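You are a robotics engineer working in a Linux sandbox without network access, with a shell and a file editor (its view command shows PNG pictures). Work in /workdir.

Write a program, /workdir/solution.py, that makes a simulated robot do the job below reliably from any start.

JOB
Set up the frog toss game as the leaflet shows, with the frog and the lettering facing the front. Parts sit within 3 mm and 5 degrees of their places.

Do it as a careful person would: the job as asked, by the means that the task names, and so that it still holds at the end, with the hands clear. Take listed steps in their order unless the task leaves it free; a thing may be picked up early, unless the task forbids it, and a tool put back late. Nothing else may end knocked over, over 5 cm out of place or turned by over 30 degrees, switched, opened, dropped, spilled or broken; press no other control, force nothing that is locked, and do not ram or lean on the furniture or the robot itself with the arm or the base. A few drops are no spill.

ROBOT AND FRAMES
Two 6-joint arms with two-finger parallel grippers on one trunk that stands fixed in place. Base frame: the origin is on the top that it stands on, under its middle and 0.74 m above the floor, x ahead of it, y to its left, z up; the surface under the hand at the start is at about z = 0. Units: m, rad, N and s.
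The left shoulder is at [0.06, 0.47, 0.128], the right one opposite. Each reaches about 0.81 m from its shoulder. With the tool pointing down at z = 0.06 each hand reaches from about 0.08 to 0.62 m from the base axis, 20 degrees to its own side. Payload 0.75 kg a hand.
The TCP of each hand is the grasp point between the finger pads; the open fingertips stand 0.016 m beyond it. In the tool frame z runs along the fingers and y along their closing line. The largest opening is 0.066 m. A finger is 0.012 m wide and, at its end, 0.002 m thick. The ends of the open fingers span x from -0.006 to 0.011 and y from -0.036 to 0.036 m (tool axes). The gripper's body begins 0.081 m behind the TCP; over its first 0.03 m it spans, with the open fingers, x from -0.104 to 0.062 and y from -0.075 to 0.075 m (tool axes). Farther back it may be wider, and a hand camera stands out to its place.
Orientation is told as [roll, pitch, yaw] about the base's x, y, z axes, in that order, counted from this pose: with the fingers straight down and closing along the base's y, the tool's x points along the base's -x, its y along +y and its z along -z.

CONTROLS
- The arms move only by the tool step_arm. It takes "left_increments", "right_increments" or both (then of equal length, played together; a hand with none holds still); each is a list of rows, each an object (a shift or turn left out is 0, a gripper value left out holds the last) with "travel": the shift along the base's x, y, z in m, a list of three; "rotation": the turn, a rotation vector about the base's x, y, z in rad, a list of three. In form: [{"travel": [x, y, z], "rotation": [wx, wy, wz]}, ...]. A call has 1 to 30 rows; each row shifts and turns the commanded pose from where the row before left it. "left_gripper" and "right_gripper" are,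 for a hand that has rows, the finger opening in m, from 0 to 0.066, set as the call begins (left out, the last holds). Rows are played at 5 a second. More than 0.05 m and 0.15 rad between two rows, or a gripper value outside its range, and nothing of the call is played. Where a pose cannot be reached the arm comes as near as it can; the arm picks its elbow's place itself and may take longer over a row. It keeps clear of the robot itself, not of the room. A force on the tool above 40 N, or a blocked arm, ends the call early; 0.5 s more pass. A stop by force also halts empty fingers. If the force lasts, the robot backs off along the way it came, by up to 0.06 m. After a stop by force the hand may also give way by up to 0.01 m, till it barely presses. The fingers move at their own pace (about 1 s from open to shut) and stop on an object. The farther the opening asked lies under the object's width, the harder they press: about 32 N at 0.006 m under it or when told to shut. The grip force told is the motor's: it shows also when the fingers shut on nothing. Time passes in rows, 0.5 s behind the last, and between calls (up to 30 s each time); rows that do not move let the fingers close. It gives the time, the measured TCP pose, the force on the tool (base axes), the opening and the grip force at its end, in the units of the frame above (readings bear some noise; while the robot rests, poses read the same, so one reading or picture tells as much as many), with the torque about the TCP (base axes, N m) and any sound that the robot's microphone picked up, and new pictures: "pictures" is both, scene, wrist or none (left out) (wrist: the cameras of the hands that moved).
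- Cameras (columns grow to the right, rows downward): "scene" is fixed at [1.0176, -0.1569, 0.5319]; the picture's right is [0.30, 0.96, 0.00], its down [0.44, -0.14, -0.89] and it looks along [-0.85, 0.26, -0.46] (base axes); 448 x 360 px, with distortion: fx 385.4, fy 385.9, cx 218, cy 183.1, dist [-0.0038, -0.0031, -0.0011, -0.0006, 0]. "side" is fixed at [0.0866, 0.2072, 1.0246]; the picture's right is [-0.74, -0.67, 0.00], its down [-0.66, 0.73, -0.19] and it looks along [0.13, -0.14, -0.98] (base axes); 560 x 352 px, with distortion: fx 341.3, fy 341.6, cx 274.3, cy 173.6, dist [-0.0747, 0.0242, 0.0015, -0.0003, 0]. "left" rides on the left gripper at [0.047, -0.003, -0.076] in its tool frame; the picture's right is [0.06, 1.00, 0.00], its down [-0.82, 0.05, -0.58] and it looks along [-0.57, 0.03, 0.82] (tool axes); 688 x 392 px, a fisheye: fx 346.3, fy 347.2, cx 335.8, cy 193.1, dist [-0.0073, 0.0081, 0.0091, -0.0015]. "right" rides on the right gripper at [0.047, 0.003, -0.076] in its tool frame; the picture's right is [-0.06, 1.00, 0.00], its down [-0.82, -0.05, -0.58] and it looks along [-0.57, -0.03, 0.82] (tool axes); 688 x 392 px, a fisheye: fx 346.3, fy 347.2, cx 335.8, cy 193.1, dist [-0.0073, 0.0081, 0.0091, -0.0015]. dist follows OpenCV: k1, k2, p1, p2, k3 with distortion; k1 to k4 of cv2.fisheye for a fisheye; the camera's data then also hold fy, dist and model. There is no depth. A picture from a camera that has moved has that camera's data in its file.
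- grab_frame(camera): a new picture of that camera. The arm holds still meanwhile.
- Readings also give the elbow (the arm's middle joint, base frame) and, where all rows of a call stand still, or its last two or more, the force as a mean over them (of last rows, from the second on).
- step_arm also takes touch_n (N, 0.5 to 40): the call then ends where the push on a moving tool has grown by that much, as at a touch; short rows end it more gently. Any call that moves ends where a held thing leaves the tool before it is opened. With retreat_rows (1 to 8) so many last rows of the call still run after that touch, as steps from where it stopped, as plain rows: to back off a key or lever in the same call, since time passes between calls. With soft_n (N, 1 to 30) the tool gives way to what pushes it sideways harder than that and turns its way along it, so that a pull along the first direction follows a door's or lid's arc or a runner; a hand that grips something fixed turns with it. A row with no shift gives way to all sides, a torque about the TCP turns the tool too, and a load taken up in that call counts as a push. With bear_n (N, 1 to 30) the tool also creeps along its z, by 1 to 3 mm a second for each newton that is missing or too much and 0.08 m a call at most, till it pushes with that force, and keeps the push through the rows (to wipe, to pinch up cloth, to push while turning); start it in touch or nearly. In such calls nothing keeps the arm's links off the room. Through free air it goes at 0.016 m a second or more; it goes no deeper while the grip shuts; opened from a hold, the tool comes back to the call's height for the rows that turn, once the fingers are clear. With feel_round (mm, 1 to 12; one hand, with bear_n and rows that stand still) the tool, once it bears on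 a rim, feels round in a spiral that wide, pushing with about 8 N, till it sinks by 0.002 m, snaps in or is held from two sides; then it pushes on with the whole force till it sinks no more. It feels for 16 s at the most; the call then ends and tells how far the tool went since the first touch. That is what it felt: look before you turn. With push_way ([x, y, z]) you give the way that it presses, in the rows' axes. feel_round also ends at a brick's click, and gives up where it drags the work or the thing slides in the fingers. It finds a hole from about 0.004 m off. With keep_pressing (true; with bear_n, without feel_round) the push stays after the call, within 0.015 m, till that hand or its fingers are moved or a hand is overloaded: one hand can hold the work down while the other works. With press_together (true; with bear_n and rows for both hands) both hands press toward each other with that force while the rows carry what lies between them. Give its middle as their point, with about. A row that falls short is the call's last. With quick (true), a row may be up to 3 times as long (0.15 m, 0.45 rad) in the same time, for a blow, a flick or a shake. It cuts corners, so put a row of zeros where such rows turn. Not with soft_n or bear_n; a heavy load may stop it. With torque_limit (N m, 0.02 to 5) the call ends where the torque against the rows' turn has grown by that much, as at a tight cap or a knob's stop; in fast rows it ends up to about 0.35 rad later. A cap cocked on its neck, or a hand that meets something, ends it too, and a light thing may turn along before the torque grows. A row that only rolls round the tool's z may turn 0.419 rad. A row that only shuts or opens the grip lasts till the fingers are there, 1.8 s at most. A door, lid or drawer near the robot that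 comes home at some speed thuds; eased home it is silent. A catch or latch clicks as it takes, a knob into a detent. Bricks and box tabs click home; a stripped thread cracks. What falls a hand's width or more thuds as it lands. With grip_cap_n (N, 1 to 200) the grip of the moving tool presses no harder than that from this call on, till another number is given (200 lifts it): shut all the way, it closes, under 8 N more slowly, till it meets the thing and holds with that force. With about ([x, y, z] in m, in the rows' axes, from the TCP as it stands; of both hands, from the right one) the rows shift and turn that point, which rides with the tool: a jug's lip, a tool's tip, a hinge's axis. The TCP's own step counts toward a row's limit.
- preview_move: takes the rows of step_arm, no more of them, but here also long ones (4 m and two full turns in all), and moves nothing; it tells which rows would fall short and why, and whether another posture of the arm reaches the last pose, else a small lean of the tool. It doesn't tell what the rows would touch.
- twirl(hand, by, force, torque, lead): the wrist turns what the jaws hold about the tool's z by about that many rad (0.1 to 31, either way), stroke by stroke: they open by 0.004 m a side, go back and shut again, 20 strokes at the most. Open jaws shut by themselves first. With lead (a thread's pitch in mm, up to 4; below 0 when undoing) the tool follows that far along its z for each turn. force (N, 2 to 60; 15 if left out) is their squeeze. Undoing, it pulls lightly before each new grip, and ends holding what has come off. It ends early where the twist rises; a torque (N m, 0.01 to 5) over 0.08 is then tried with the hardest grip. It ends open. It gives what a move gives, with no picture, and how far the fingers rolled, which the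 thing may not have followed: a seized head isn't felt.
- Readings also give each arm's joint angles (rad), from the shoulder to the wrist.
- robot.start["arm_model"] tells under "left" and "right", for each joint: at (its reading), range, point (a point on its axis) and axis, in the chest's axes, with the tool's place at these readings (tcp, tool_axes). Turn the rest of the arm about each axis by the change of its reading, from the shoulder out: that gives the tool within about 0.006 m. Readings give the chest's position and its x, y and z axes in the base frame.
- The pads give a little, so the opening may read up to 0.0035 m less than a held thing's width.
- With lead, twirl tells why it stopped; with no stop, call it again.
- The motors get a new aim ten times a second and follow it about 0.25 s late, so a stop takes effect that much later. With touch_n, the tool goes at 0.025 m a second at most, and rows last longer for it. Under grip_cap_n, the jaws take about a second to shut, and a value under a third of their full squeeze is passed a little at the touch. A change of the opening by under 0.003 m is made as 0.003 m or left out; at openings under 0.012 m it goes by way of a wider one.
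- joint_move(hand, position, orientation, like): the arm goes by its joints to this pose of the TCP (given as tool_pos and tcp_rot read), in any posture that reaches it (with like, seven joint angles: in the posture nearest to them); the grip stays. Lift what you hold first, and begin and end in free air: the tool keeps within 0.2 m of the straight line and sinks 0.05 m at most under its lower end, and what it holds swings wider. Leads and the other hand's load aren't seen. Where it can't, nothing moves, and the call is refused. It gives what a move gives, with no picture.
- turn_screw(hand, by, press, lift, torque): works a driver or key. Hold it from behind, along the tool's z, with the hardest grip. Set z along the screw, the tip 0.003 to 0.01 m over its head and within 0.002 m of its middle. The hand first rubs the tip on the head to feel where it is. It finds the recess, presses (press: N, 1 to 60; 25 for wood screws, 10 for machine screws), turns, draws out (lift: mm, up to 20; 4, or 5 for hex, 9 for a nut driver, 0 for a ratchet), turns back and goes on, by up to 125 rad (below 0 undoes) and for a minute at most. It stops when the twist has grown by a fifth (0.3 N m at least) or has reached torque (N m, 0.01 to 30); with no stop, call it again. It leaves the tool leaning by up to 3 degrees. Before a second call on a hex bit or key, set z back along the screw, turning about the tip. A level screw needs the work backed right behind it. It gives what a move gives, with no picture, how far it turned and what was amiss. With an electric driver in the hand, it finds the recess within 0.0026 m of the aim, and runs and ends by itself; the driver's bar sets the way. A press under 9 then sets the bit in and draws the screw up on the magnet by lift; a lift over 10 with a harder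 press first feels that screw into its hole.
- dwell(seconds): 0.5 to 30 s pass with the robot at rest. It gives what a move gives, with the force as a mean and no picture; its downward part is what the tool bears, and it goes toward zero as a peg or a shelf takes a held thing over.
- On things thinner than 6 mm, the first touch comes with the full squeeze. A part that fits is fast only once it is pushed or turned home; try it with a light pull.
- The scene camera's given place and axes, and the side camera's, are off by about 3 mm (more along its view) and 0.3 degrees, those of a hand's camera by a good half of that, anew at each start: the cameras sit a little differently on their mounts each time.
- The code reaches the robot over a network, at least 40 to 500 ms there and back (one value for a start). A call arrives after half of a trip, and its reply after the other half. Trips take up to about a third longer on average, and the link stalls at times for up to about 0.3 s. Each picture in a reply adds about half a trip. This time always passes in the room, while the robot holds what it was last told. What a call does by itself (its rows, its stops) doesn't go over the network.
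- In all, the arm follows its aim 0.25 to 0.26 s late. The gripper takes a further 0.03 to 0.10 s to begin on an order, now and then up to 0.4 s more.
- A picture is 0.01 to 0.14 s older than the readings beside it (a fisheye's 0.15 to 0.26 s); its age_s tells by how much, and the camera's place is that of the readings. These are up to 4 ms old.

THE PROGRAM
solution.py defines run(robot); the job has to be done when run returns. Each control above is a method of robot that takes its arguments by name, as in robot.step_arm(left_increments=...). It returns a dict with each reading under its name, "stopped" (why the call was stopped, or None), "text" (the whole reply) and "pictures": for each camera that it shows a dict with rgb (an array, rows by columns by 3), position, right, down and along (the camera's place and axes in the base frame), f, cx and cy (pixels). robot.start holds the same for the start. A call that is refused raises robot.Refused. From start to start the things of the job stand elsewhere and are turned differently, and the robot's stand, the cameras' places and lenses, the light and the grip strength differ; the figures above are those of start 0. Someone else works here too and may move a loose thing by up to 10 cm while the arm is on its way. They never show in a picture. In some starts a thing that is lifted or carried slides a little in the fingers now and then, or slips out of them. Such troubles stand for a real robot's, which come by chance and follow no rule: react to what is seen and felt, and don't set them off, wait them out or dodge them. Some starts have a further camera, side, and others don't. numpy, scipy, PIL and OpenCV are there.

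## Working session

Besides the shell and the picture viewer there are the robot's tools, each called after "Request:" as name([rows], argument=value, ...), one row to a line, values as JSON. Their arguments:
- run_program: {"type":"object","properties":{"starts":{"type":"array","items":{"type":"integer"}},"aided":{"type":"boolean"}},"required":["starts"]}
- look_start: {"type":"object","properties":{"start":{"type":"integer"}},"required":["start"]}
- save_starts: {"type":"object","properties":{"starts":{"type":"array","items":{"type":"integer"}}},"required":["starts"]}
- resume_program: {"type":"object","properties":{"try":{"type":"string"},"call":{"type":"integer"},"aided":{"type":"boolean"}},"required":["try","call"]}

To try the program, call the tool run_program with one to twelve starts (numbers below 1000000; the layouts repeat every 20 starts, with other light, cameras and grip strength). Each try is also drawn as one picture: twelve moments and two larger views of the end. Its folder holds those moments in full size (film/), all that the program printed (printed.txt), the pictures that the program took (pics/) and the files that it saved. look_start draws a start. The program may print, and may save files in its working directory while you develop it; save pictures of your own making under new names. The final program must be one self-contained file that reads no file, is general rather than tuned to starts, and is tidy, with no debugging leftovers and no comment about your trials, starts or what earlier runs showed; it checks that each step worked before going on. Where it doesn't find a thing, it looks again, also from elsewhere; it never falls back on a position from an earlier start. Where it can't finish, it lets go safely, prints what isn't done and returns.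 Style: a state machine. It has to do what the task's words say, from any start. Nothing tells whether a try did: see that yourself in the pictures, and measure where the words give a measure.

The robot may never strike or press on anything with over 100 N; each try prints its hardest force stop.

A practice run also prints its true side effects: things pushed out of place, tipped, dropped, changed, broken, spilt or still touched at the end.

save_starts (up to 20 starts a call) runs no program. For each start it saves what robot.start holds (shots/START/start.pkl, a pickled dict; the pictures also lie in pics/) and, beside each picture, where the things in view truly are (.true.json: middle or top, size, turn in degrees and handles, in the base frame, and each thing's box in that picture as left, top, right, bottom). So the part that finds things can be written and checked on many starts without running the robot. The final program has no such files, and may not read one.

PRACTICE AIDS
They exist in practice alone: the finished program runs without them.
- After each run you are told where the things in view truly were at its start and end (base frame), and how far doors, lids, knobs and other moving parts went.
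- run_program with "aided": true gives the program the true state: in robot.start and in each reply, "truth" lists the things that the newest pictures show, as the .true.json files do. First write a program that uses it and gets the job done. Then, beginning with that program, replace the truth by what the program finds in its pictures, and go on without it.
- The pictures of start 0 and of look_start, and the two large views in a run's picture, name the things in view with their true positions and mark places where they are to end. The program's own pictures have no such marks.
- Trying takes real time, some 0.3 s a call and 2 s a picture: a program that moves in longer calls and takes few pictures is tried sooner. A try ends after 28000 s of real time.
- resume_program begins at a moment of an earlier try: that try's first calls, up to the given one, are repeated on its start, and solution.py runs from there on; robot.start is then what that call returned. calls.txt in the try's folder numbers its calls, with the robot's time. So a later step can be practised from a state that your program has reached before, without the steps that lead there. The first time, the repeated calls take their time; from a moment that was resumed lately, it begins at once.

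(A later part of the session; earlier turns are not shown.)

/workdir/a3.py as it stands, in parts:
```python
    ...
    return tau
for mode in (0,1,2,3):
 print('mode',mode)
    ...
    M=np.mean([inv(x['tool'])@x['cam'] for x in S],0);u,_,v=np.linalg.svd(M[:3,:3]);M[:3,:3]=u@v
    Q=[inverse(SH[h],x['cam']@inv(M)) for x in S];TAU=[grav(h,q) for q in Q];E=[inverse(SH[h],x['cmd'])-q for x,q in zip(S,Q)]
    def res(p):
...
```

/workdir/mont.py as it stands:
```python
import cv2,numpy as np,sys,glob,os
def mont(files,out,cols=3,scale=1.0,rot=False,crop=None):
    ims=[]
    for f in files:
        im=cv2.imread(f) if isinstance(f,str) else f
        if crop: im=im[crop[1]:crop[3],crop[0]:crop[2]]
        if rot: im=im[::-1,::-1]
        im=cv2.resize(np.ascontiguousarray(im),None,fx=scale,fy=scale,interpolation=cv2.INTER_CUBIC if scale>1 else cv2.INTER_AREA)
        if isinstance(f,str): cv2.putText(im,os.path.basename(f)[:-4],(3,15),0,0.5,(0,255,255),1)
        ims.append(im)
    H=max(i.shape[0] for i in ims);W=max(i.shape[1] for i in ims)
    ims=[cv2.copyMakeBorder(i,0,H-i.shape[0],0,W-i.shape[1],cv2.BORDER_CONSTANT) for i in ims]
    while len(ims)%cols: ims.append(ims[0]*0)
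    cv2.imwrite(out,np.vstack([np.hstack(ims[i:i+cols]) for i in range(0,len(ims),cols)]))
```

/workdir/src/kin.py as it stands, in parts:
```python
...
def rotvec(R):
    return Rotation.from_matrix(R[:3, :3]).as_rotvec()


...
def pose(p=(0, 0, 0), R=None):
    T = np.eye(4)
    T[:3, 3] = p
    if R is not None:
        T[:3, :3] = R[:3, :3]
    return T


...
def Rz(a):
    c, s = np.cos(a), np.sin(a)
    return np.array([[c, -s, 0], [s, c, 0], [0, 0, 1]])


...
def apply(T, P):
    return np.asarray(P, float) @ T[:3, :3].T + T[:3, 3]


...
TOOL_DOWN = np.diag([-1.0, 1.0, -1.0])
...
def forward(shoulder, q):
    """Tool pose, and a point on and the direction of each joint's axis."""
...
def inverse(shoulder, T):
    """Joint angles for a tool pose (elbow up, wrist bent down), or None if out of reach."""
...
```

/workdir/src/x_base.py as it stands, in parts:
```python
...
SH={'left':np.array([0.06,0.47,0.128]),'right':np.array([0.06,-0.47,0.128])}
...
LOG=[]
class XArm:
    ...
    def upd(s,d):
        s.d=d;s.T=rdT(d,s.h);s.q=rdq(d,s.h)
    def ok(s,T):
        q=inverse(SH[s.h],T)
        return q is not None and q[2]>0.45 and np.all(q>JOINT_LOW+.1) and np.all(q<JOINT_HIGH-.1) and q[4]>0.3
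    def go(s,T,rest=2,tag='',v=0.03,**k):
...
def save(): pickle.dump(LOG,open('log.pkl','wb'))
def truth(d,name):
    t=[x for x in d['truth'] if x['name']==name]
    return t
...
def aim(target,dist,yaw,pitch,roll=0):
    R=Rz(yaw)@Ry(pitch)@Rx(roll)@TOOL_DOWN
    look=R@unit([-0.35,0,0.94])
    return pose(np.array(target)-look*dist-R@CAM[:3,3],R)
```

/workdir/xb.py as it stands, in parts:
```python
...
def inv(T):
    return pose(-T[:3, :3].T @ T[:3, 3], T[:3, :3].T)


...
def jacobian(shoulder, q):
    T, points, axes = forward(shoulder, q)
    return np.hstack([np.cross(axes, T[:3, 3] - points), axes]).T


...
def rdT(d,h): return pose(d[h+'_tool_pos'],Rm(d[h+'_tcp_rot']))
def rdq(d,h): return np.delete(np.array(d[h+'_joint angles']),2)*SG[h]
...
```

Request:
run_program(starts=[0], aided=true)

```text
start 0: the program ran to its end; ended at 51 s after 25 calls; force stops 1, the hardest at 40 N; side effects: none; picture: runs/004_start0/film.png
truly, at the start (base frame, m): game table middle [0.277, 0.105, 0.031], turned -74.0 degrees; back wall middle [0.32, 0.41, 0.083], turned 0.0 degrees; side wall middle [0.317, 0.36, 0.062], turned 0.0 degrees; side wall middle [0.317, 0.31, 0.062], turned 0.0 degrees; brass frog middle [0.451, -0.199, 0.024], turned 91.0 degrees; hoop middle [0.34, -0.277, 0.038], turned -98.0 degrees; hoop middle [0.256, -0.265, 0.038], turned -98.0 degrees; mill stand middle [0.253, -0.149, 0.037], turned 110.0 degrees; mill wheel middle [0.168, -0.209, 0.023], turned -145.0 degrees; target board middle [0.257, -0.222, 0.015], turned -98.0 degrees; frog game leaflet middle [0.604, 0.072, 0.133], turned -95.0 degrees; wall board middle [0.32, 0.36, 0.021], turned -90.0 degrees
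truly, at the end (base frame, m): game table middle [0.346, 0.049, 0.031], turned -61.0 degrees; back wall middle [0.32, 0.41, 0.083], turned 0.0 degrees; side wall middle [0.317, 0.36, 0.062], turned 0.0 degrees; side wall middle [0.317, 0.31, 0.062], turned 0.0 degrees; brass frog middle [0.451, -0.199, 0.024], turned 91.0 degrees; hoop middle [0.341, -0.281, 0.038], turned -99.0 degrees; hoop middle [0.257, -0.268, 0.038], turned -99.0 degrees; mill stand middle [0.258, -0.159, 0.037], turned 108.0 degrees; mill wheel middle [0.169, -0.211, 0.023], turned -158.0 degrees; target board middle [0.258, -0.225, 0.015], turned -99.0 degrees; frog game leaflet middle [0.619, 0.075, 0.133], turned -92.0 degrees; wall board middle [0.32, 0.36, 0.021], turned -90.0 degrees
3.0, 'tilt': 0, 'foot_top_z': [0.0, 0.062]}]
[-0.02025915  0.01700901  0.0041    ] [1.8, 22.7, 2.4] [{'name': 'game table', 'centre': [0.276, 0.086, 0.031], 'size': [0.28, 0.24, 0.062], 'yaw': -73.0, 'tilt': 0, 'foot_top_z': [0.0, 0.062]}]
[-0.02345915  0.01830901  0.0053    ] [0.8, 22.7, 4.5] [{'name': 'game table', 'centre': [0.277, 0.078, 0.031], 'size': [0.28, 0.24, 0.062], 'yaw': -73.0, 'tilt': 0, 'foot_top_z': [0.0, 0.062]}]
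[-0.02495915  0.02020901  0.0064    ] [0.4, 21.9, 3.4] [{'name': 'game table', 'centre': [0.278, 0.071, 0.031], 'size': [0.28, 0.24, 0.062], 'yaw': -72.0, 'tilt': 0, 'foot_top_z': [0.0, 0.062]}]
[-0.02635915  0.02300901  0.0074    ] [-0.8, 23.1, 5.1] [{'name': 'game table', 'centre': [0.279, 0.064, 0.031], 'size': [0.28, 0.24, 0.062], 'yaw': -71.0, 'tilt': 0, 'foot_top_z': [0.0, 0.062]}]
[-0.02705915  0.02320901  0.0083    ] [-2.1, 19.8, 4.6] [{'name': 'game table', 'centre': [0.281, 0.054, 0.031], 'size': [0.28, 0.24, 0.062], 'yaw': -71.0, 'tilt': 0, 'foot_top_z': [0.0, 0.062]}]
[-0.04345915  0.02380901  0.0091    ] [-17.0, 0.0, 7.1] [{'name': 'game table', 'centre': [0.283, 0.051, 0.031], 'size': [0.28, 0.24, 0.062], 'yaw': -70.0, 'tilt': 0, 'foot_top_z': [0.0, 0.062]}]
[-0.04805915  0.02750901  0.0105    ] [-18.8, 2.3, 8.6] [{'name': 'game table', 'centre': [0.287, 0.049, 0.031], 'size': [0.28, 0.24, 0.062], 'yaw': -69.0, 'tilt': 0, 'foot_top_z': [0.0, 0.062]}]
STOP stopped in row 5 (right hand): the force on the tool passed its limit at 40 N (the readings are from after the stop); the commanded pose is now the measured one []
[-0.05755915  0.02940901  0.0147    ] [-3.0, -3.0, -0.3] [{'name': 'game table', 'centre': [0.295, 0.048, 0.031], 'size': [0.28, 0.24, 0.062], 'yaw': -67.0, 'tilt': 0, 'foot_top_z': [0.0, 0.062]}]
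[-0.05585915  0.03500901  0.0141    ] [-24.5, -6.9, 14.1] [{'name': 'game table', 'centre': [0.311, 0.052, 0.031], 'size': [0.28, 0.24, 0.062], 'yaw': -66.0, 'tilt': 0, 'foot_top_z': [0.0, 0.062]}]
STOP stopped in row 5 (right hand): the arm was blocked (hand on something outside); the commanded pose is now the measured one []
[-0.06485915  0.03990901  0.0142    ] [2.7, 4.3, 2.3] [{'name': 'game table', 'centre': [0.321, 0.053, 0.031], 'size': [0.28, 0.24, 0.062], 'yaw': -65.0, 'tilt': 0, 'foot_top_z': [0.0, 0.062]}]
[-0.05995915  0.04270901  0.0141    ] [-24.7, -3.3, 13.4] [{'name': 'game table', 'centre': [0.34, 0.053, 0.031], 'size': [0.28, 0.24, 0.062], 'yaw': -62.0, 'tilt': 0, 'foot_top_z': [0.0, 0.062]}]
```

```bash
cd /workdir
cat >> src/x_base.py <<'EOF'
def qrows(a,qs):
    rows=[];C=a.C
    for q in qs:
        T=forward(SH[a.h],q)[0];rows.append({'travel':(T[:3,3]-C[:3,3]).tolist(),'rotation':rotvec(T[:3,:3]@C[:3,:3].T).tolist()});C=T
    return rows,C
def qgo(a,qs,tag='',**k):
    rows,C=qrows(a,qs);d=a.r.step_arm(**{a.h+'_increments':rows},**k);a.C=C;a.upd(d);d['cmd']=C;d['hand']=a.h;d['tag']=tag;LOG.append(d)
    if d['stopped']: print(d['stopped']);a.C=a.T.copy()
    return d
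def pathok(a,T):
    h=a.h
    return a.ok(T) and all(a.ok(pose(a.C[:3,3]*(1-t)+T[:3,3]*t,forward(SH[h],inverse(SH[h],a.C)*(1-t)+inverse(SH[h],T)*t)[0])) for t in np.linspace(0,1,12))
def lowest(T):
    P=[(x,y,z) for x in(-.104,.062) for y in(-.075,.075) for z in (-.081,-.13)]+[(0,y,.016) for y in(-.04,.04)]
    return apply(T,P)
def calib(a,c,n,rng):
    sg=1 if a.h=='right' else -1
    while n:
        T=aim(c+np.r_[rng.uniform(-.07,.07,2),0],rng.uniform(0.17,0.34),sg*rng.uniform(-1.3,2.6),rng.uniform(-0.5,0.6),rng.uniform(-0.4,0.4))
        if not pathok(a,T) or T[2,3]<0.15 or T[0,3]>0.42 or T[0,3]<0.17 or (T[1,3]>0.1 and T[2,3]<0.2): continue
        a.go(T,pictures='wrist',tag='cal');n-=1
EOF
cat > x3.py <<'EOF'
def run(robot):
    A={h:XArm(robot,h) for h in ('left','right')}
    tb=truth(robot.start,'game table')[0]; c=np.array(tb['centre']);c[2]=0.062
    rng=np.random.default_rng(1)
    A['left'].go(pose((0.2,0.42,0.28),TOOL_DOWN))
    a=A['right']
    calib(a,c,8,rng)
    for name in ('brass frog','mill stand','mill wheel','hoop'):
        c=np.array(truth(robot.start,name)[0]['centre']);Ts=[]
        for yaw in np.radians(np.arange(-120,200,45)):
          for pitch in (0.45,-0.55):
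            for dist in (0.15,0.165,0.18,0.2):
                T=aim(c,dist,yaw,pitch);P=lowest(T)
                if a.ok(T) and P[:,2].min()>0.085 and not np.any((P[:,0]>0.47+P[:,2]*0.5)&(P[:,1]>-0.23)) and P[:,0].min()>0.07: Ts.append(T);break
        for T in Ts:
            if pathok(a,T): a.go(T,pictures='wrist',tag=name)
        a.go(pose((0.3,-0.25,0.2),Rz(0.7)@TOOL_DOWN))
    if abs(tb['yaw']+80)<1:
        a.go(pose((0.28,-0.05,0.15),Rz(0.7)@TOOL_DOWN))
        q=inverse(SH['right'],a.C)
        for st in [1]*14+[-1]*28+[1]*14:
            q=q+st*np.array([2,2,3,4,4,4])*1e-3;qgo(a,[q],'ramp')
        for k in range(12):
            q=q+rng.normal(size=6)*0.006
            am=np.array([12,18,24,30,30,30])*1e-3
            qgo(a,[q+am*f*s for f,s in zip(np.repeat(np.linspace(1.3,0.4,10),1+k//6),np.repeat([1,-1]*5,1+k//6))]+[q],'dither%d'%(k//6))
    save()
EOF
cat src/kin.py src/x_base.py x3.py > solution.py
```

```text
(no output)
```

Request:
run_program(starts=[9,10], aided=true)

```text
start 9: the program crashed; ended at 369 s after 129 calls; force stops 0; side effects: none; picture: runs/005_start9/film.png
truly, at the start (base frame, m): game table middle [0.207, 0.049, 0.031], turned -80.0 degrees; back wall middle [0.274, 0.352, 0.083], turned -1.0 degrees; side wall middle [0.27, 0.302, 0.062], turned -1.0 degrees; side wall middle [0.269, 0.252, 0.062], turned -1.0 degrees; brass frog middle [0.352, -0.227, 0.047], turned -93.0 degrees; hoop middle [0.349, -0.312, 0.038], turned -93.0 degrees; hoop middle [0.264, -0.307, 0.038], turned -93.0 degrees; mill stand middle [0.264, -0.222, 0.041], turned -93.0 degrees; mill wheel middle [0.172, -0.258, 0.023], turned -137.0 degrees; target board middle [0.262, -0.264, 0.015], turned -93.0 degrees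; frog game leaflet middle [0.574, 0.001, 0.133], turned -89.0 degrees; wall board middle [0.273, 0.302, 0.021], turned -91.0 degrees
truly, at the end (base frame, m): game table middle [0.207, 0.049, 0.031], turned -80.0 degrees; back wall middle [0.274, 0.352, 0.083], turned -1.0 degrees; side wall middle [0.27, 0.302, 0.062], turned -1.0 degrees; side wall middle [0.269, 0.252, 0.062], turned -1.0 degrees; brass frog middle [0.352, -0.227, 0.047], turned -93.0 degrees; hoop middle [0.349, -0.312, 0.038], turned -93.0 degrees; hoop middle [0.264, -0.307, 0.038], turned -93.0 degrees; mill stand middle [0.264, -0.222, 0.041], turned -93.0 degrees; mill wheel middle [0.172, -0.258, 0.023], turned -137.0 degrees; target board middle [0.262, -0.264, 0.015], turned -93.0 degrees; frog game leaflet middle [0.574, 0.001, 0.133], turned -89.0 degrees; wall board middle [0.273, 0.302, 0.021], turned -91.0 degrees
Traceback (most recent call last):
  File "solution.py", line 212, in run
    qgo(a,[q+am*f*s for f,s in zip(np.repeat(np.linspace(1.3,0.4,10),1+k//6),np.repeat([1,-1]*5,1+k//6))]+[q],'dither%d'%(k//6))
    ~~~^^^^^^^^^^^^^^^^^^^^^^^^^^^^^^^^^^^^^^^^^^^^^^^^^^^^^^^^^^^^^^^^^^^^^^^^^^^^^^^^^^^^^^^^^^^^^^^^^^^^^^^^^^^^^^^^^^^^^^^^^
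  File "solution.py", line 172, in qgo
    rows,C=qrows(a,qs);d=a.r.step_arm(**{a.h+'_increments':rows},**k);a.C=C;a.upd(d);d['cmd']=C;d['hand']=a.h;d['tag']=tag;LOG.append(d)
                         ~~~~~~~~~~~~^^^^^^^^^^^^^^^^^^^^^^^^^^^^^^^^
Refused: row 2 steps farther than a row can; nothing moved

start 10: the program ran to its end; ended at 273 s after 61 calls; force stops 0; side effects: none; picture: runs/005_start10/film.png
truly, at the start (base frame, m): game table middle [0.35, 0.048, 0.031], turned -85.0 degrees; back wall middle [0.311, 0.349, 0.083], turned -2.0 degrees; side wall middle [0.307, 0.299, 0.062], turned -2.0 degrees; side wall middle [0.305, 0.249, 0.062], turned -2.0 degrees; brass frog middle [0.443, -0.155, 0.036], turned -94.0 degrees; hoop middle [0.405, -0.296, 0.038], turned -88.0 degrees; hoop middle [0.32, -0.299, 0.038], turned -88.0 degrees; mill stand middle [0.267, -0.129, 0.02], turned -1.0 degrees; mill wheel middle [0.224, -0.26, 0.023], turned 120.0 degrees; target board middle [0.313, -0.256, 0.015], turned -88.0 degrees; wall board middle [0.31, 0.299, 0.021], turned -92.0 degrees; frog game leaflet middle [0.613, 0.032, 0.133], turned -90.0 degrees
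truly, at the end (base frame, m): game table middle [0.35, 0.048, 0.031], turned -85.0 degrees; back wall middle [0.311, 0.349, 0.083], turned -2.0 degrees; side wall middle [0.307, 0.299, 0.062], turned -2.0 degrees; side wall middle [0.305, 0.249, 0.062], turned -2.0 degrees; brass frog middle [0.443, -0.155, 0.036], turned -94.0 degrees; hoop middle [0.405, -0.296, 0.038], turned -88.0 degrees; hoop middle [0.32, -0.299, 0.038], turned -88.0 degrees; mill stand middle [0.267, -0.129, 0.02], turned -1.0 degrees; mill wheel middle [0.224, -0.26, 0.023], turned 120.0 degrees; target board middle [0.313, -0.256, 0.015], turned -88.0 degrees; wall board middle [0.31, 0.299, 0.021], turned -92.0 degrees; frog game leaflet middle [0.613, 0.032, 0.133], turned -90.0 degrees
```

```bash
cd /workdir; ls runs
```

```text
002_start0
003_start0
003_start1
003_start3
004_start0
005_start10
005_start9
```

```bash
cd /workdir; cat > x4.py <<'EOF'
def run(robot):
    A={h:XArm(robot,h) for h in ('left','right')}
    rng=np.random.default_rng(1)
    A['left'].go(pose((0.2,0.42,0.28),TOOL_DOWN))
    a=A['right']
    a.go(pose((0.28,-0.05,0.15),Rz(0.7)@TOOL_DOWN))
    q=inverse(SH['right'],a.C)
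    for st in [1]*16+[-1]*32+[1]*16:
        q=q+st*np.array([2,2,-3,4,4,4])*1e-3;qgo(a,[q],'ramp')
    for k in range(24):
        q=q+rng.normal(size=6)*0.006
        am=np.array([12,18,-24,30,30,30])*1e-3
        qgo(a,[q+am*f*s for f,s in zip(np.repeat(np.linspace(1.3,0.4,10),1+k//12),np.repeat([1,-1]*5,1+k//12))]+[q],'dither%d'%(k//12))
    save()
EOF
cat src/kin.py src/x_base.py x4.py > solution.py; python3 -c "
from mont import *
f=sorted(glob.glob('runs/005_start10/pics/*right.png'))[9:]
print(len(f))
mont(f[:24],'v/a.png',cols=6,rot=True,crop=(200,20,490,310),scale=1.1)
f=sorted(glob.glob('runs/005_start9/pics/*right.png'))[9:]
print(len(f))
mont(f[14:62:2],'v/b.png',cols=6,rot=True,crop=(200,20,490,310),scale=1.1)"
```

```text
45
53
```

Request:
run_program(starts=[9])

```text
start 9: the program ran to its end; ended at 152 s after 90 calls; force stops 0; side effects: none; picture: runs/006_start9/film.png
truly, at the start (base frame, m): game table middle [0.207, 0.049, 0.031], turned -80.0 degrees; back wall middle [0.274, 0.352, 0.083], turned -1.0 degrees; side wall middle [0.27, 0.302, 0.062], turned -1.0 degrees; side wall middle [0.269, 0.252, 0.062], turned -1.0 degrees; brass frog middle [0.352, -0.227, 0.047], turned -93.0 degrees; hoop middle [0.349, -0.312, 0.038], turned -93.0 degrees; hoop middle [0.264, -0.307, 0.038], turned -93.0 degrees; mill stand middle [0.264, -0.222, 0.041], turned -93.0 degrees; mill wheel middle [0.172, -0.258, 0.023], turned -137.0 degrees; target board middle [0.262, -0.264, 0.015], turned -93.0 degrees; frog game leaflet middle [0.574, 0.001, 0.133], turned -89.0 degrees; wall board middle [0.273, 0.302, 0.021], turned -91.0 degrees
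truly, at the end (base frame, m): game table middle [0.207, 0.049, 0.031], turned -80.0 degrees; back wall middle [0.274, 0.352, 0.083], turned -1.0 degrees; side wall middle [0.27, 0.302, 0.062], turned -1.0 degrees; side wall middle [0.269, 0.252, 0.062], turned -1.0 degrees; brass frog middle [0.352, -0.227, 0.047], turned -93.0 degrees; hoop middle [0.349, -0.312, 0.038], turned -93.0 degrees; hoop middle [0.264, -0.307, 0.038], turned -93.0 degrees; mill stand middle [0.264, -0.222, 0.041], turned -93.0 degrees; mill wheel middle [0.172, -0.258, 0.023], turned -137.0 degrees; target board middle [0.262, -0.264, 0.015], turned -93.0 degrees; frog game leaflet middle [0.574, 0.001, 0.133], turned -89.0 degrees; wall board middle [0.273, 0.302, 0.021], turned -91.0 degrees
```

View /workdir/v/a.png

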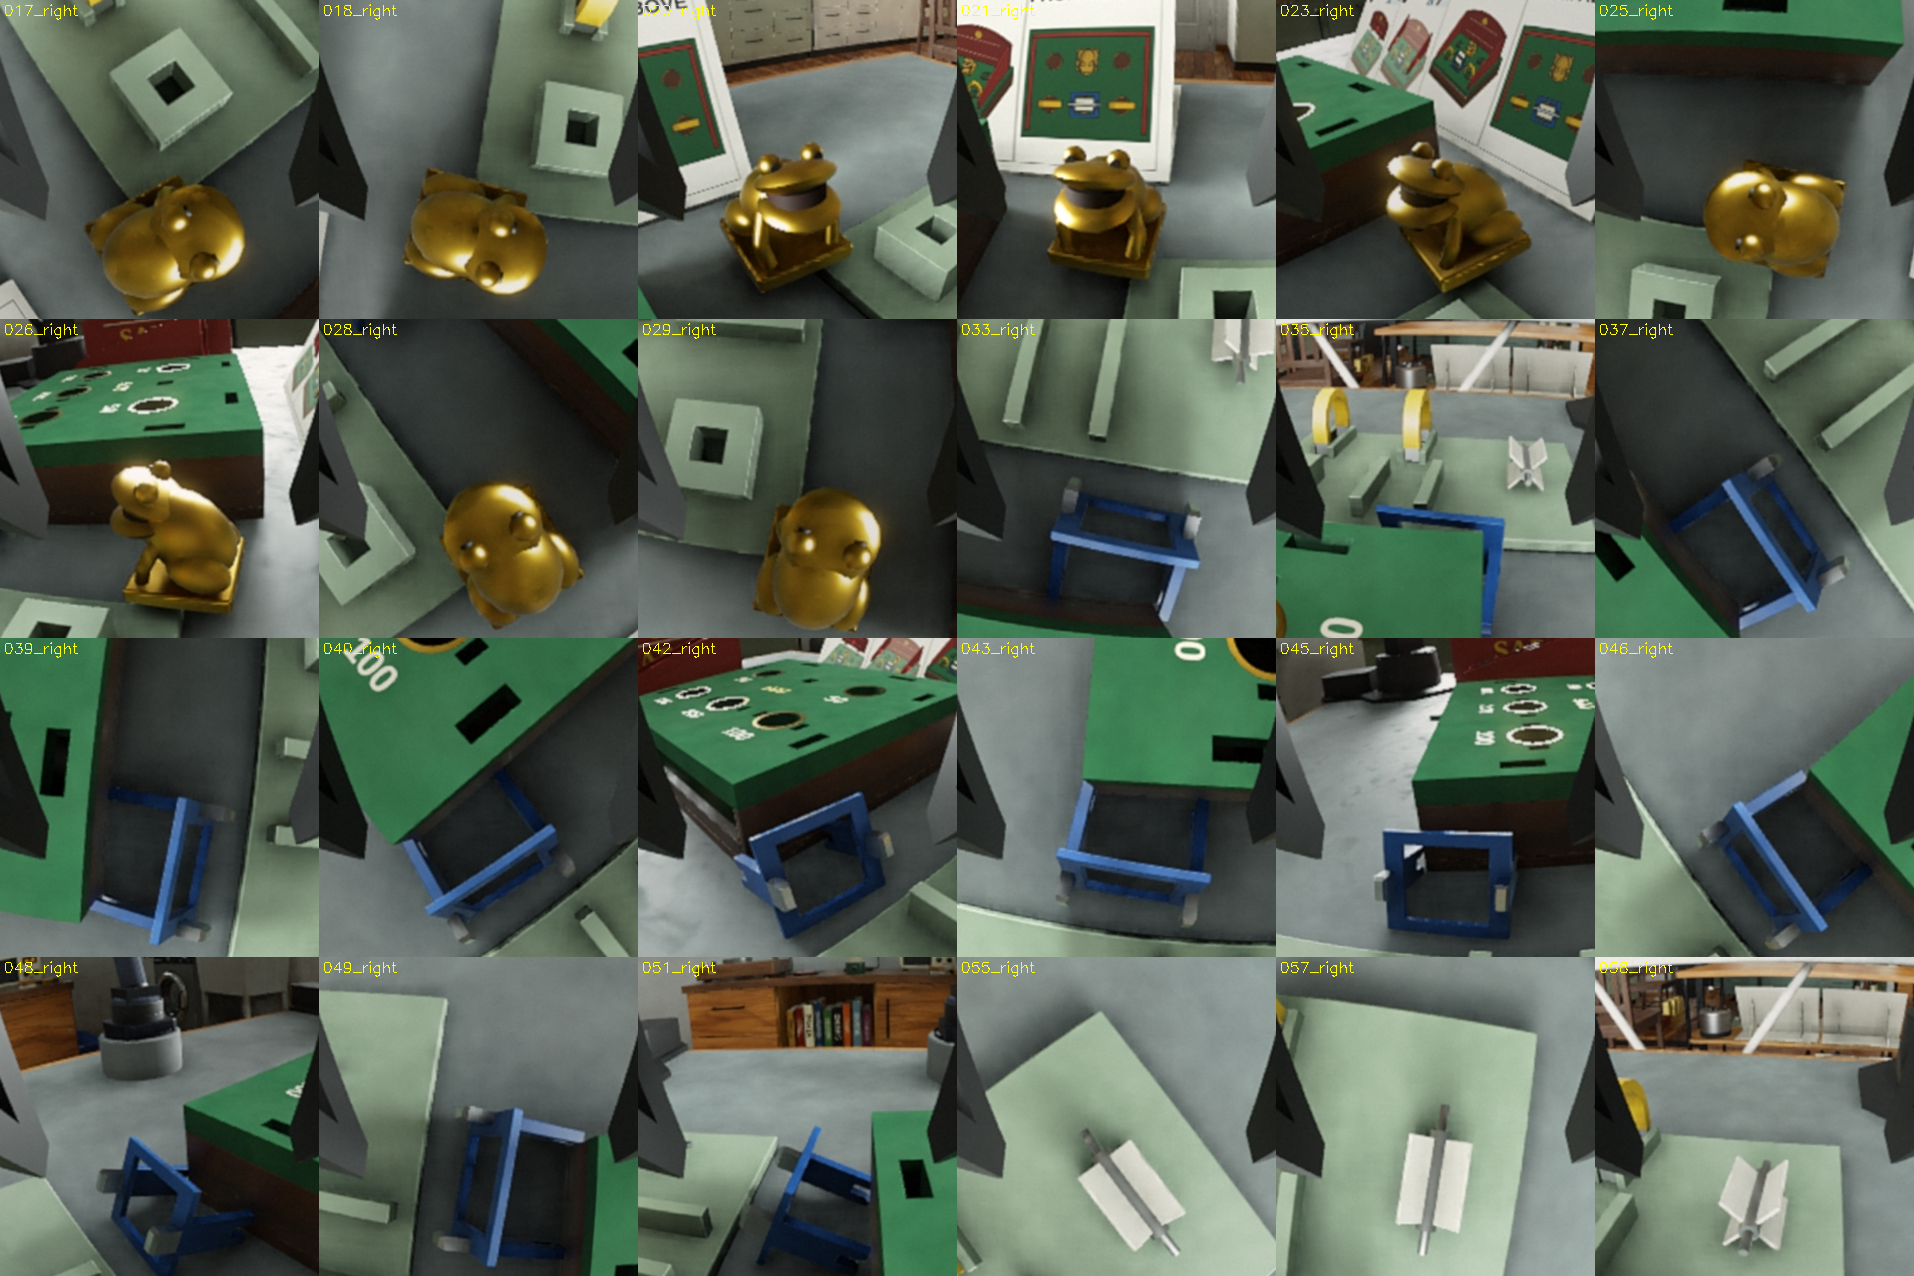

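View /workdir/v/b.png

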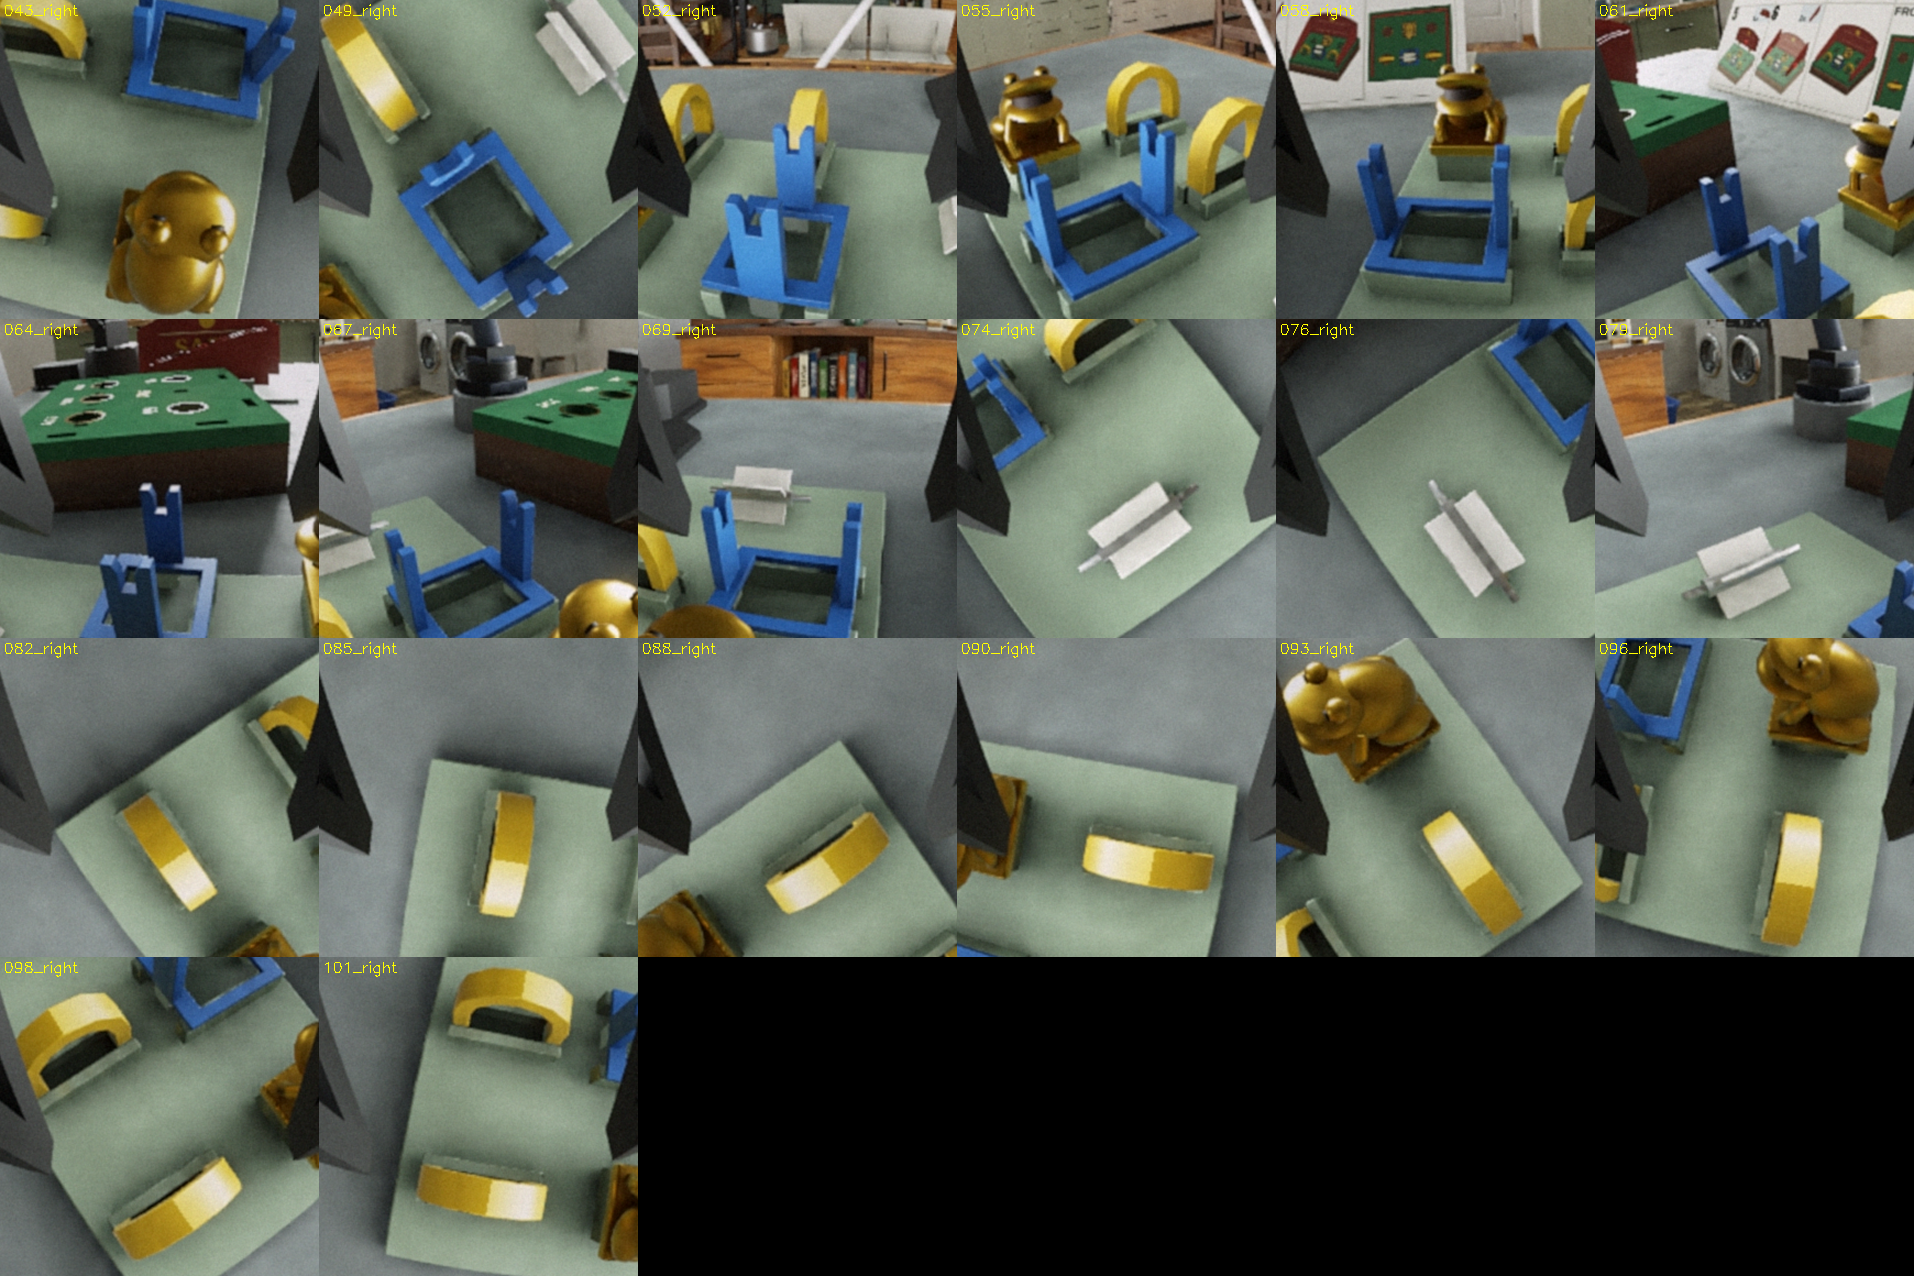

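```bash
cd /workdir; cat src/kin.py src/cam.py src/x_base.py > xb.py; python3 -c "import matplotlib; print(matplotlib.__version__)"; python3 -c "
from xb import *
np.set_printoptions(precision=1,suppress=True,linewidth=200)
L=pickle.load(open('runs/006_start9/log.pkl','rb'))
q0=None
for i,d in enumerate(L[1:]):
    h=d['hand'];T=rdT(d,h);qc=inverse(SH[h],d['cmd']);qi=(inverse(SH[h],T))
    if q0 is None:q0=qc
    if d['tag']=='ramp' and i%2: continue
    print(d['tag'].ljust(7),np.round((qc-q0)*1e3).astype(int) if d['tag']=='ramp' else '',np.round((qi-q0)*1e3).astype(int) if d['tag']=='ramp' else (T[:3,3]-d['cmd'][:3,3])*1e3,np.round((qi-qc)*1e3).astype(int),(jacobian(SH[h],qi).T@np.r_[d[h+'_wrist_force'],d[h+'_ft_torque']]).round(2).tolist())
"
```

```text
         [-0.2 -4.4 -3.3] [ -5  -9  25   3 -10   7] [-0.03, 0.84, 3.3, 0.06, 2.33, 0.08]
ramp    [ 4  4 -6  8  8  8] [-5 -4 16 11  1  4] [-9 -8 22  3 -7 -4] [-0.22, 0.76, 3.37, -0.15, 2.3, 0.07]
ramp    [  8   8 -12  16  16  16] [ 0 -3 14 16  0 12] [ -8 -11  26   0 -16  -4] [-0.31, 0.48, 2.19, -0.29, 1.56, -0.13]
ramp    [ 12  12 -18  24  24  24] [ 4  5  1 26 19 15] [-8 -7 19  2 -5 -9] [-0.08, 0.91, 3.58, -0.24, 2.43, -0.11]
ramp    [ 16  16 -24  32  32  32] [ 7  9 -4 33 25 21] [ -9  -7  20   1  -7 -11] [-0.12, 1.47, 3.6, -0.25, 2.13, -0.1]
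ramp    [ 20  20 -30  40  40  40] [12 13 -8 40 31 37] [-8 -7 22  0 -9 -3] [-0.14, 0.93, 3.61, -0.25, 2.42, -0.11]
ramp    [ 24  24 -36  48  48  48] [ 16  18 -17  47  41  45] [-8 -6 19 -1 -7 -3] [-0.1, 0.97, 3.56, -0.29, 2.39, -0.09]
ramp    [ 28  28 -42  56  56  56] [ 21  22 -26  54  51  51] [-7 -6 16 -2 -5 -5] [-0.29, 0.54, 2.99, -0.3, 2.18, -0.11]
ramp    [ 32  32 -48  64  64  64] [ 24  24 -28  63  55  56] [-8 -8 20 -1 -9 -8] [-0.27, 0.6, 2.34, -0.33, 1.68, -0.14]
ramp    [ 28  28 -42  56  56  56] [ 25  25 -29  63  47  57] [-3 -3 13  7 -9  1] [-0.06, -0.58, -0.23, 0.1, 0.18, 0.02]
ramp    [ 24  24 -36  48  48  48] [ 25  25 -26  54  38  51] [  1   1  10   6 -10   3] [-0.1, -1.59, -2.61, 0.18, -1.26, 0.13]
ramp    [ 20  20 -30  40  40  40] [ 23  24 -22  46  31  45] [ 3  4  8  6 -9  5] [0.17, -0.82, -2.65, 0.27, -1.73, 0.07]
ramp    [ 16  16 -24  32  32  32] [ 20  25 -16  38  24  34] [ 4  9  8  6 -8  2] [0.15, -0.97, -2.97, 0.26, -1.89, 0.13]
ramp    [ 12  12 -18  24  24  24] [ 15  24 -10  31  15  27] [ 3 12  8  7 -9  3] [0.24, -0.44, -3.37, 0.26, -2.47, 0.11]
ramp    [  8   8 -12  16  16  16] [13 24 -9 24 10 22] [ 5 16  3  8 -6  6] [0.07, -0.2, -3.44, 0.21, -2.68, 0.12]
ramp    [ 4  4 -6  8  8  8] [ 6 22 -1 20  3  8] [ 2 18  5 12 -5  0] [0.2, 0.24, -1.97, 0.27, -1.82, 0.16]
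ramp    [0 0 0 0 0 0] [ 4 21 -1  9  1  5] [ 4 21 -1  9  1  5] [0.18, -0.17, -3.02, 0.2, -2.29, 0.1]
ramp    [-4 -4  6 -8 -8 -8] [  1  13  13   0 -16  -8] [ 5 17  7  8 -8  0] [0.37, -0.43, -3.71, 0.3, -2.78, 0.11]
ramp    [ -8  -8  12 -16 -16 -16] [ -4   9  15  -5 -18 -13] [ 4 17  3 11 -2  3] [0.28, -0.76, -3.83, 0.28, -2.67, 0.16]
ramp    [-12 -12  18 -24 -24 -24] [ -9   5  22 -13 -27 -19] [ 3 17  4 11 -3  5] [0.3, -0.49, -3.8, 0.24, -2.79, 0.12]
ramp    [-16 -16  24 -32 -32 -32] [-13   5  21 -19 -29 -35] [ 3 21 -3 13  3 -3] [0.54, -0.69, -3.43, 0.36, -2.35, 0.12]
ramp    [-20 -20  30 -40 -40 -40] [-17  -1  31 -31 -40 -39] [ 3 19  1  9  0  1] [0.59, -0.74, -3.75, 0.35, -2.62, 0.13]
ramp    [-24 -24  36 -48 -48 -48] [-22  -2  34 -38 -44 -44] [ 2 22 -2 10  4  4] [0.72, -0.09, -2.98, 0.44, -2.31, 0.17]
ramp    [-28 -28  42 -56 -56 -56] [-24  -9  45 -45 -58 -55] [ 4 19  3 11 -2  1] [0.19, -0.37, -3.72, 0.16, -2.74, 0.16]
ramp    [-32 -32  48 -64 -64 -64] [-30 -13  54 -53 -67 -61] [ 2 19  6 11 -3  3] [0.47, -0.22, -3.7, 0.23, -2.78, 0.12]
ramp    [-28 -28  42 -56 -56 -56] [-30 -17  57 -52 -70 -61] [ -2  11  15   4 -14  -5] [0.35, -0.15, -2.7, 0.01, -2.09, 0.04]
ramp    [-24 -24  36 -48 -48 -48] [-30 -17  50 -45 -51 -54] [-6  7 14  3 -3 -6] [-0.35, 1.61, 2.56, -0.21, 1.15, -0.14]
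ramp    [-20 -20  30 -40 -40 -40] [-29 -18  48 -36 -48 -54] [ -9   2  18   4  -8 -14] [-0.27, 1.64, 2.59, -0.18, 1.22, -0.05]
ramp    [-16 -16  24 -32 -32 -32] [-24 -16  32 -30 -31 -39] [-8  0  8  2  1 -7] [-0.75, 0.1, 1.48, -0.44, 1.2, -0.12]
ramp    [-12 -12  18 -24 -24 -24] [-23 -17  33 -18 -36 -38] [-11  -5  15   6 -12 -14] [-0.08, 0.05, 0.72, -0.17, 0.53, -0.13]
ramp    [ -8  -8  12 -16 -16 -16] [-18 -16  35 -13 -28 -23] [-10  -8  23   3 -12  -7] [-0.15, 0.7, 2.94, -0.17, 1.96, -0.16]
ramp    [-4 -4  6 -8 -8 -8] [-14  -9  22  -5 -15 -16] [-10  -5  16   3  -7  -8] [-0.55, 0.85, 2.66, -0.38, 1.72, -0.12]
ramp    [0 0 0 0 0 0] [ -9  -5  16   1  -9 -11] [ -9  -5  16   1  -9 -11] [-0.12, 0.18, 1.34, -0.19, 0.94, -0.12]
dither0  [-1.1 -2.  -6.7] [-2  4 16  5 -6 -5] [0.05, 0.53, 0.64, -0.04, 0.17, 0.02]
dither0  [ 0.4 -0.2 -5.8] [ -2   6  11   2 -12  -2] [-0.23, -0.62, -2.62, -0.18, -1.77, -0.07]
dither0  [-1.6 -1.  -8.3] [ -1   7  17   6 -12  -4] [-0.08, -0.08, -1.83, 0.05, -1.4, 0.01]
dither0  [-0.7  0.  -7.6] [  0   6  16   4 -17  -3] [-0.01, -0.73, -2.87, -0.14, -1.93, -0.08]
dither0  [ 0.7 -0.7 -5.1] [-3  5 10  2 -9 -6] [-0.13, -0.08, -1.23, -0.18, -1.02, -0.07]
dither0  [ 1.2 -1.8 -6.3] [-4 10  5  1  0 -6] [-0.04, 0.82, 0.55, -0.14, -0.05, -0.15]
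dither0  [ 0.7 -2.  -8.7] [-5  9 15  3 -9 -6] [0.06, 0.61, -0.36, -0.13, -0.67, -0.16]
dither0  [-0.4 -1.7 -6.2] [ -2   3  17   2 -10  -5] [-0.26, 0.44, 0.78, -0.12, 0.36, -0.07]
dither0  [-0.9 -2.6 -5.3] [-3  1 16  5 -4 -7] [0.03, 1.39, 2.16, -0.08, 0.97, -0.07]
dither0  [-1.  -0.  -5.9] [ 0  7  8  4 -6 -5] [0.11, 0.34, -0.65, -0.05, -0.74, 0.01]
dither0  [-0.7 -1.3 -6.6] [ -1   3  18   3 -12  -6] [-0.04, -0.1, -0.62, -0.13, -0.44, -0.01]
dither0  [-0.6 -1.  -7.8] [ 0  8 14  0 -8  0] [-0.28, 0.49, -0.58, -0.16, -0.79, -0.05]
dither1  [-2.2 -1.7 -8.3] [ 2  8 15  1 -3 -3] [-0.26, 0.96, 0.83, -0.26, 0.11, -0.11]
dither1  [ 0.2 -2.  -7.8] [-3  8 14  1 -6 -5] [-0.26, 0.54, -0.2, -0.24, -0.53, -0.13]
dither1  [-0.3 -0.3 -6.1] [-1  8  7  4 -5 -9] [0.24, -0.09, -0.95, -0.04, -0.8, -0.09]
dither1  [ 0.5 -1.6 -6.8] [ -4   8  10   2  -4 -11] [-0.1, 0.99, 1.09, -0.19, 0.32, -0.09]
dither1  [-1.2 -2.2 -8. ] [  0   6  17   0  -5 -10] [0.04, 1.5, 1.37, -0.14, 0.31, -0.12]
dither1  [-0.8 -2.1 -8. ] [ -2   6  17   4  -7 -12] [-0.39, 1.2, 0.72, -0.28, -0.05, -0.12]
dither1  [ 1.  -0.4 -5.8] [ -3   7   9   3  -9 -11] [0.28, -0.49, -1.41, 0.03, -0.96, -0.11]
dither1  [-0.5 -0.7 -5.7] [-1  5 12  2 -8 -7] [-0.3, 0.05, 0.49, -0.23, 0.32, -0.03]
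dither1  [-0.1 -0.  -5.7] [-2  6 10  6 -9 -8] [0.3, -0.23, -1.32, 0.07, -1.06, 0.01]
dither1  [ 0.4  1.1 -4.4] [-1  8  1  3 -6 -8] [0.11, -0.82, -2.37, -0.05, -1.47, -0.11]
dither1  [ 1.2 -0.5 -5.8] [-4  7  8  3 -8 -7] [-0.25, 0.57, -0.88, -0.17, -1.06, -0.0]
dither1  [ 1.2  0.4 -4.7] [ -4   8   3   6  -6 -12] [0.16, -0.97, -2.88, -0.01, -1.96, -0.02]Traceback (most recent call last):
  File "<string>", line 1, in <module>
    import matplotlib; print(matplotlib.__version__)
    ^^^^^^^^^^^^^^^^^
ModuleNotFoundError: No module named 'matplotlib'
```

```bash
cd /workdir; python3 -c "
from xb import *
np.set_printoptions(precision=1,suppress=True,linewidth=200)
L=pickle.load(open('runs/006_start9/log.pkl','rb'))
q0=inverse(SH['right'],L[1]['cmd'])
R=[d for d in L if d['tag']=='ramp']
for j in range(6):
    print(j,' '.join('%d'%round((rdq(d,'right')[j]-q0[j])*1e3) for d in R))
print(np.std([rdq(d,'right')-inverse(SH['right'],d['cmd']) for d in L if 'dith' in d['tag']],0)*1e3)
print(np.std([rdq(d,'left') for d in R],0)*1e3,np.std([d['left_tool_pos'] for d in R],0)*1e3)
for k in (0,1,2,20,21,40): print(R[k]['left_joint angles'],R[k]['left_tool_pos'],R[k]['left_tcp_rot'],R[k]['left_elbow'])
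"
sed -i 's/^for mode in (0,1,2,3):/for mode in (0,):/' a3.py
for src in "inverse(SH[h],x['tool'])" "x['q']" "(x['q']+inverse(SH[h],x['cam']@inv(M))+inverse(SH[h],x['tool']))/3"; do echo $src; python3 - <<EOF | sed 's/\[.*\] \[/[/'
s=open('a3.py').read().replace("Q=[inverse(SH[h],x['cam']@inv(M)) for x in S]","""Q=[$src for x in S]""")
exec(s)
EOF
done
```

```text
0 -6 -6 -4 1 1 5 5 8 8 13 15 17 19 20 22 26 26 26 26 26 26 24 24 20 17 15 13 12 10 6 6 5 1 1 -2 -4 -6 -9 -11 -13 -15 -16 -20 -22 -23 -23 -27 -30 -30 -30 -30 -30 -30 -30 -29 -23 -23 -22 -18 -18 -15 -13 -9 -9
1 -8 -3 -1 -1 0 4 6 9 9 13 14 18 18 23 25 25 25 25 25 25 25 25 25 25 25 25 25 23 23 23 21 21 20 13 13 9 9 6 6 6 4 0 -3 -3 -5 -8 -10 -14 -15 -17 -17 -17 -17 -17 -17 -17 -17 -15 -15 -15 -8 -8 -5 -5
2 27 16 14 14 7 2 2 -5 -5 -8 -8 -17 -17 -26 -26 -28 -28 -28 -28 -26 -26 -22 -21 -15 -15 -10 -8 -8 -1 -1 -1 0 4 14 14 16 16 21 23 23 27 32 35 35 41 46 49 55 56 58 55 51 49 46 34 34 34 34 34 34 25 23 18 18
3 9 10 16 16 23 26 31 33 37 40 44 47 51 54 59 63 63 63 63 54 54 47 45 37 37 31 31 26 21 21 14 9 3 0 0 -5 -9 -12 -16 -19 -23 -30 -35 -37 -40 -44 -47 -51 -52 -51 -44 -44 -35 -35 -30 -30 -24 -17 -17 -14 -10 -5 -2 2
4 -11 2 2 2 12 19 17 28 26 31 31 42 42 52 54 56 52 47 47 38 38 31 29 24 26 16 16 10 3 5 3 2 -2 -18 -18 -18 -21 -26 -28 -30 -33 -39 -44 -46 -49 -56 -61 -68 -68 -68 -53 -51 -47 -46 -32 -32 -33 -35 -32 -26 -16 -16 -5 -9
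5 3 3 5 10 12 15 17 20 22 36 40 45 47 50 54 55 55 55 55 50 47 43 43 33 29 26 24 22 12 6 6 5 1 -9 -13 -14 -18 -20 -32 -35 -37 -41 -42 -44 -56 -56 -58 -62 -63 -62 -62 -56 -55 -55 -44 -41 -41 -37 -34 -23 -18 -16 -13 -11
[1.8 2.1 4.6 1.7 2.9 3.1]
[1.  1.  1.4 0.3 0.5 1.3] [0.3 0.3 0.1]
[0.328, -0.672, 0.0, 1.946, 0.016, 1.861, 0.332] [0.1991, 0.4192, 0.288] [-0.017, -0.003, 0.0] [-0.073, 0.5149, 0.4]
[0.328, -0.672, 0.0, 1.946, 0.016, 1.861, 0.332] [0.1991, 0.4193, 0.2879] [-0.017, -0.002, 0.0] [-0.073, 0.5149, 0.4]
[0.328, -0.672, 0.0, 1.946, 0.016, 1.861, 0.332] [0.199, 0.4193, 0.2878] [-0.017, -0.002, 0.0] [-0.073, 0.5149, 0.4]
[0.326, -0.674, 0.0, 1.948, 0.017, 1.862, 0.33] [0.1988, 0.4196, 0.2875] [-0.017, 0.0, 0.0] [-0.073, 0.5149, 0.4]
[0.326, -0.674, 0.0, 1.95, 0.017, 1.862, 0.33] [0.1988, 0.4196, 0.2875] [-0.017, 0.0, 0.0] [-0.073, 0.5149, 0.4]
[0.325, -0.675, 0.0, 1.95, 0.017, 1.862, 0.33] [0.1984, 0.42, 0.2876] [-0.017, 0.0, 0.0] [-0.0743, 0.515, 0.3999]
inverse(SH[h],x['tool'])
mode 0
0 r [0.3  0.21 0.31 0.1  0.11 0.13]
0 l [0.7  0.89 1.12 0.11 0.15 0.1 ]
1 r [0.54 0.4  0.59 0.1  0.12 0.09]
1 l [0.45 0.44 0.71 0.13 0.11 0.08]
3 r [1.03 1.04 1.19 0.23 0.17 0.13]
3 l [0.5  0.36 0.63 0.11 0.15 0.11]
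x['q']
mode 0
0 r [0.35 0.27 0.47 0.13 0.12 0.12]
0 l [0.72 0.88 1.1  0.11 0.15 0.08]
1 r [0.61 0.42 0.53 0.1  0.12 0.11]
1 l [0.49 0.45 0.74 0.13 0.12 0.08]
3 r [0.98 1.17 1.37 0.23 0.17 0.14]
3 l [0.58 0.42 0.76 0.11 0.14 0.1 ]
(x['q']+inverse(SH[h],x['cam']@inv(M))+inverse(SH[h],x['tool']))/3
mode 0
0 r [0.29 0.18 0.31 0.1  0.11 0.12]
0 l [0.72 0.87 1.11 0.11 0.16 0.09]
1 r [0.56 0.38 0.54 0.09 0.12 0.09]
1 l [0.45 0.45 0.71 0.13 0.11 0.07]
3 r [0.97 1.07 1.21 0.22 0.16 0.13]
3 l [0.54 0.37 0.66 0.1  0.14 0.11]
```

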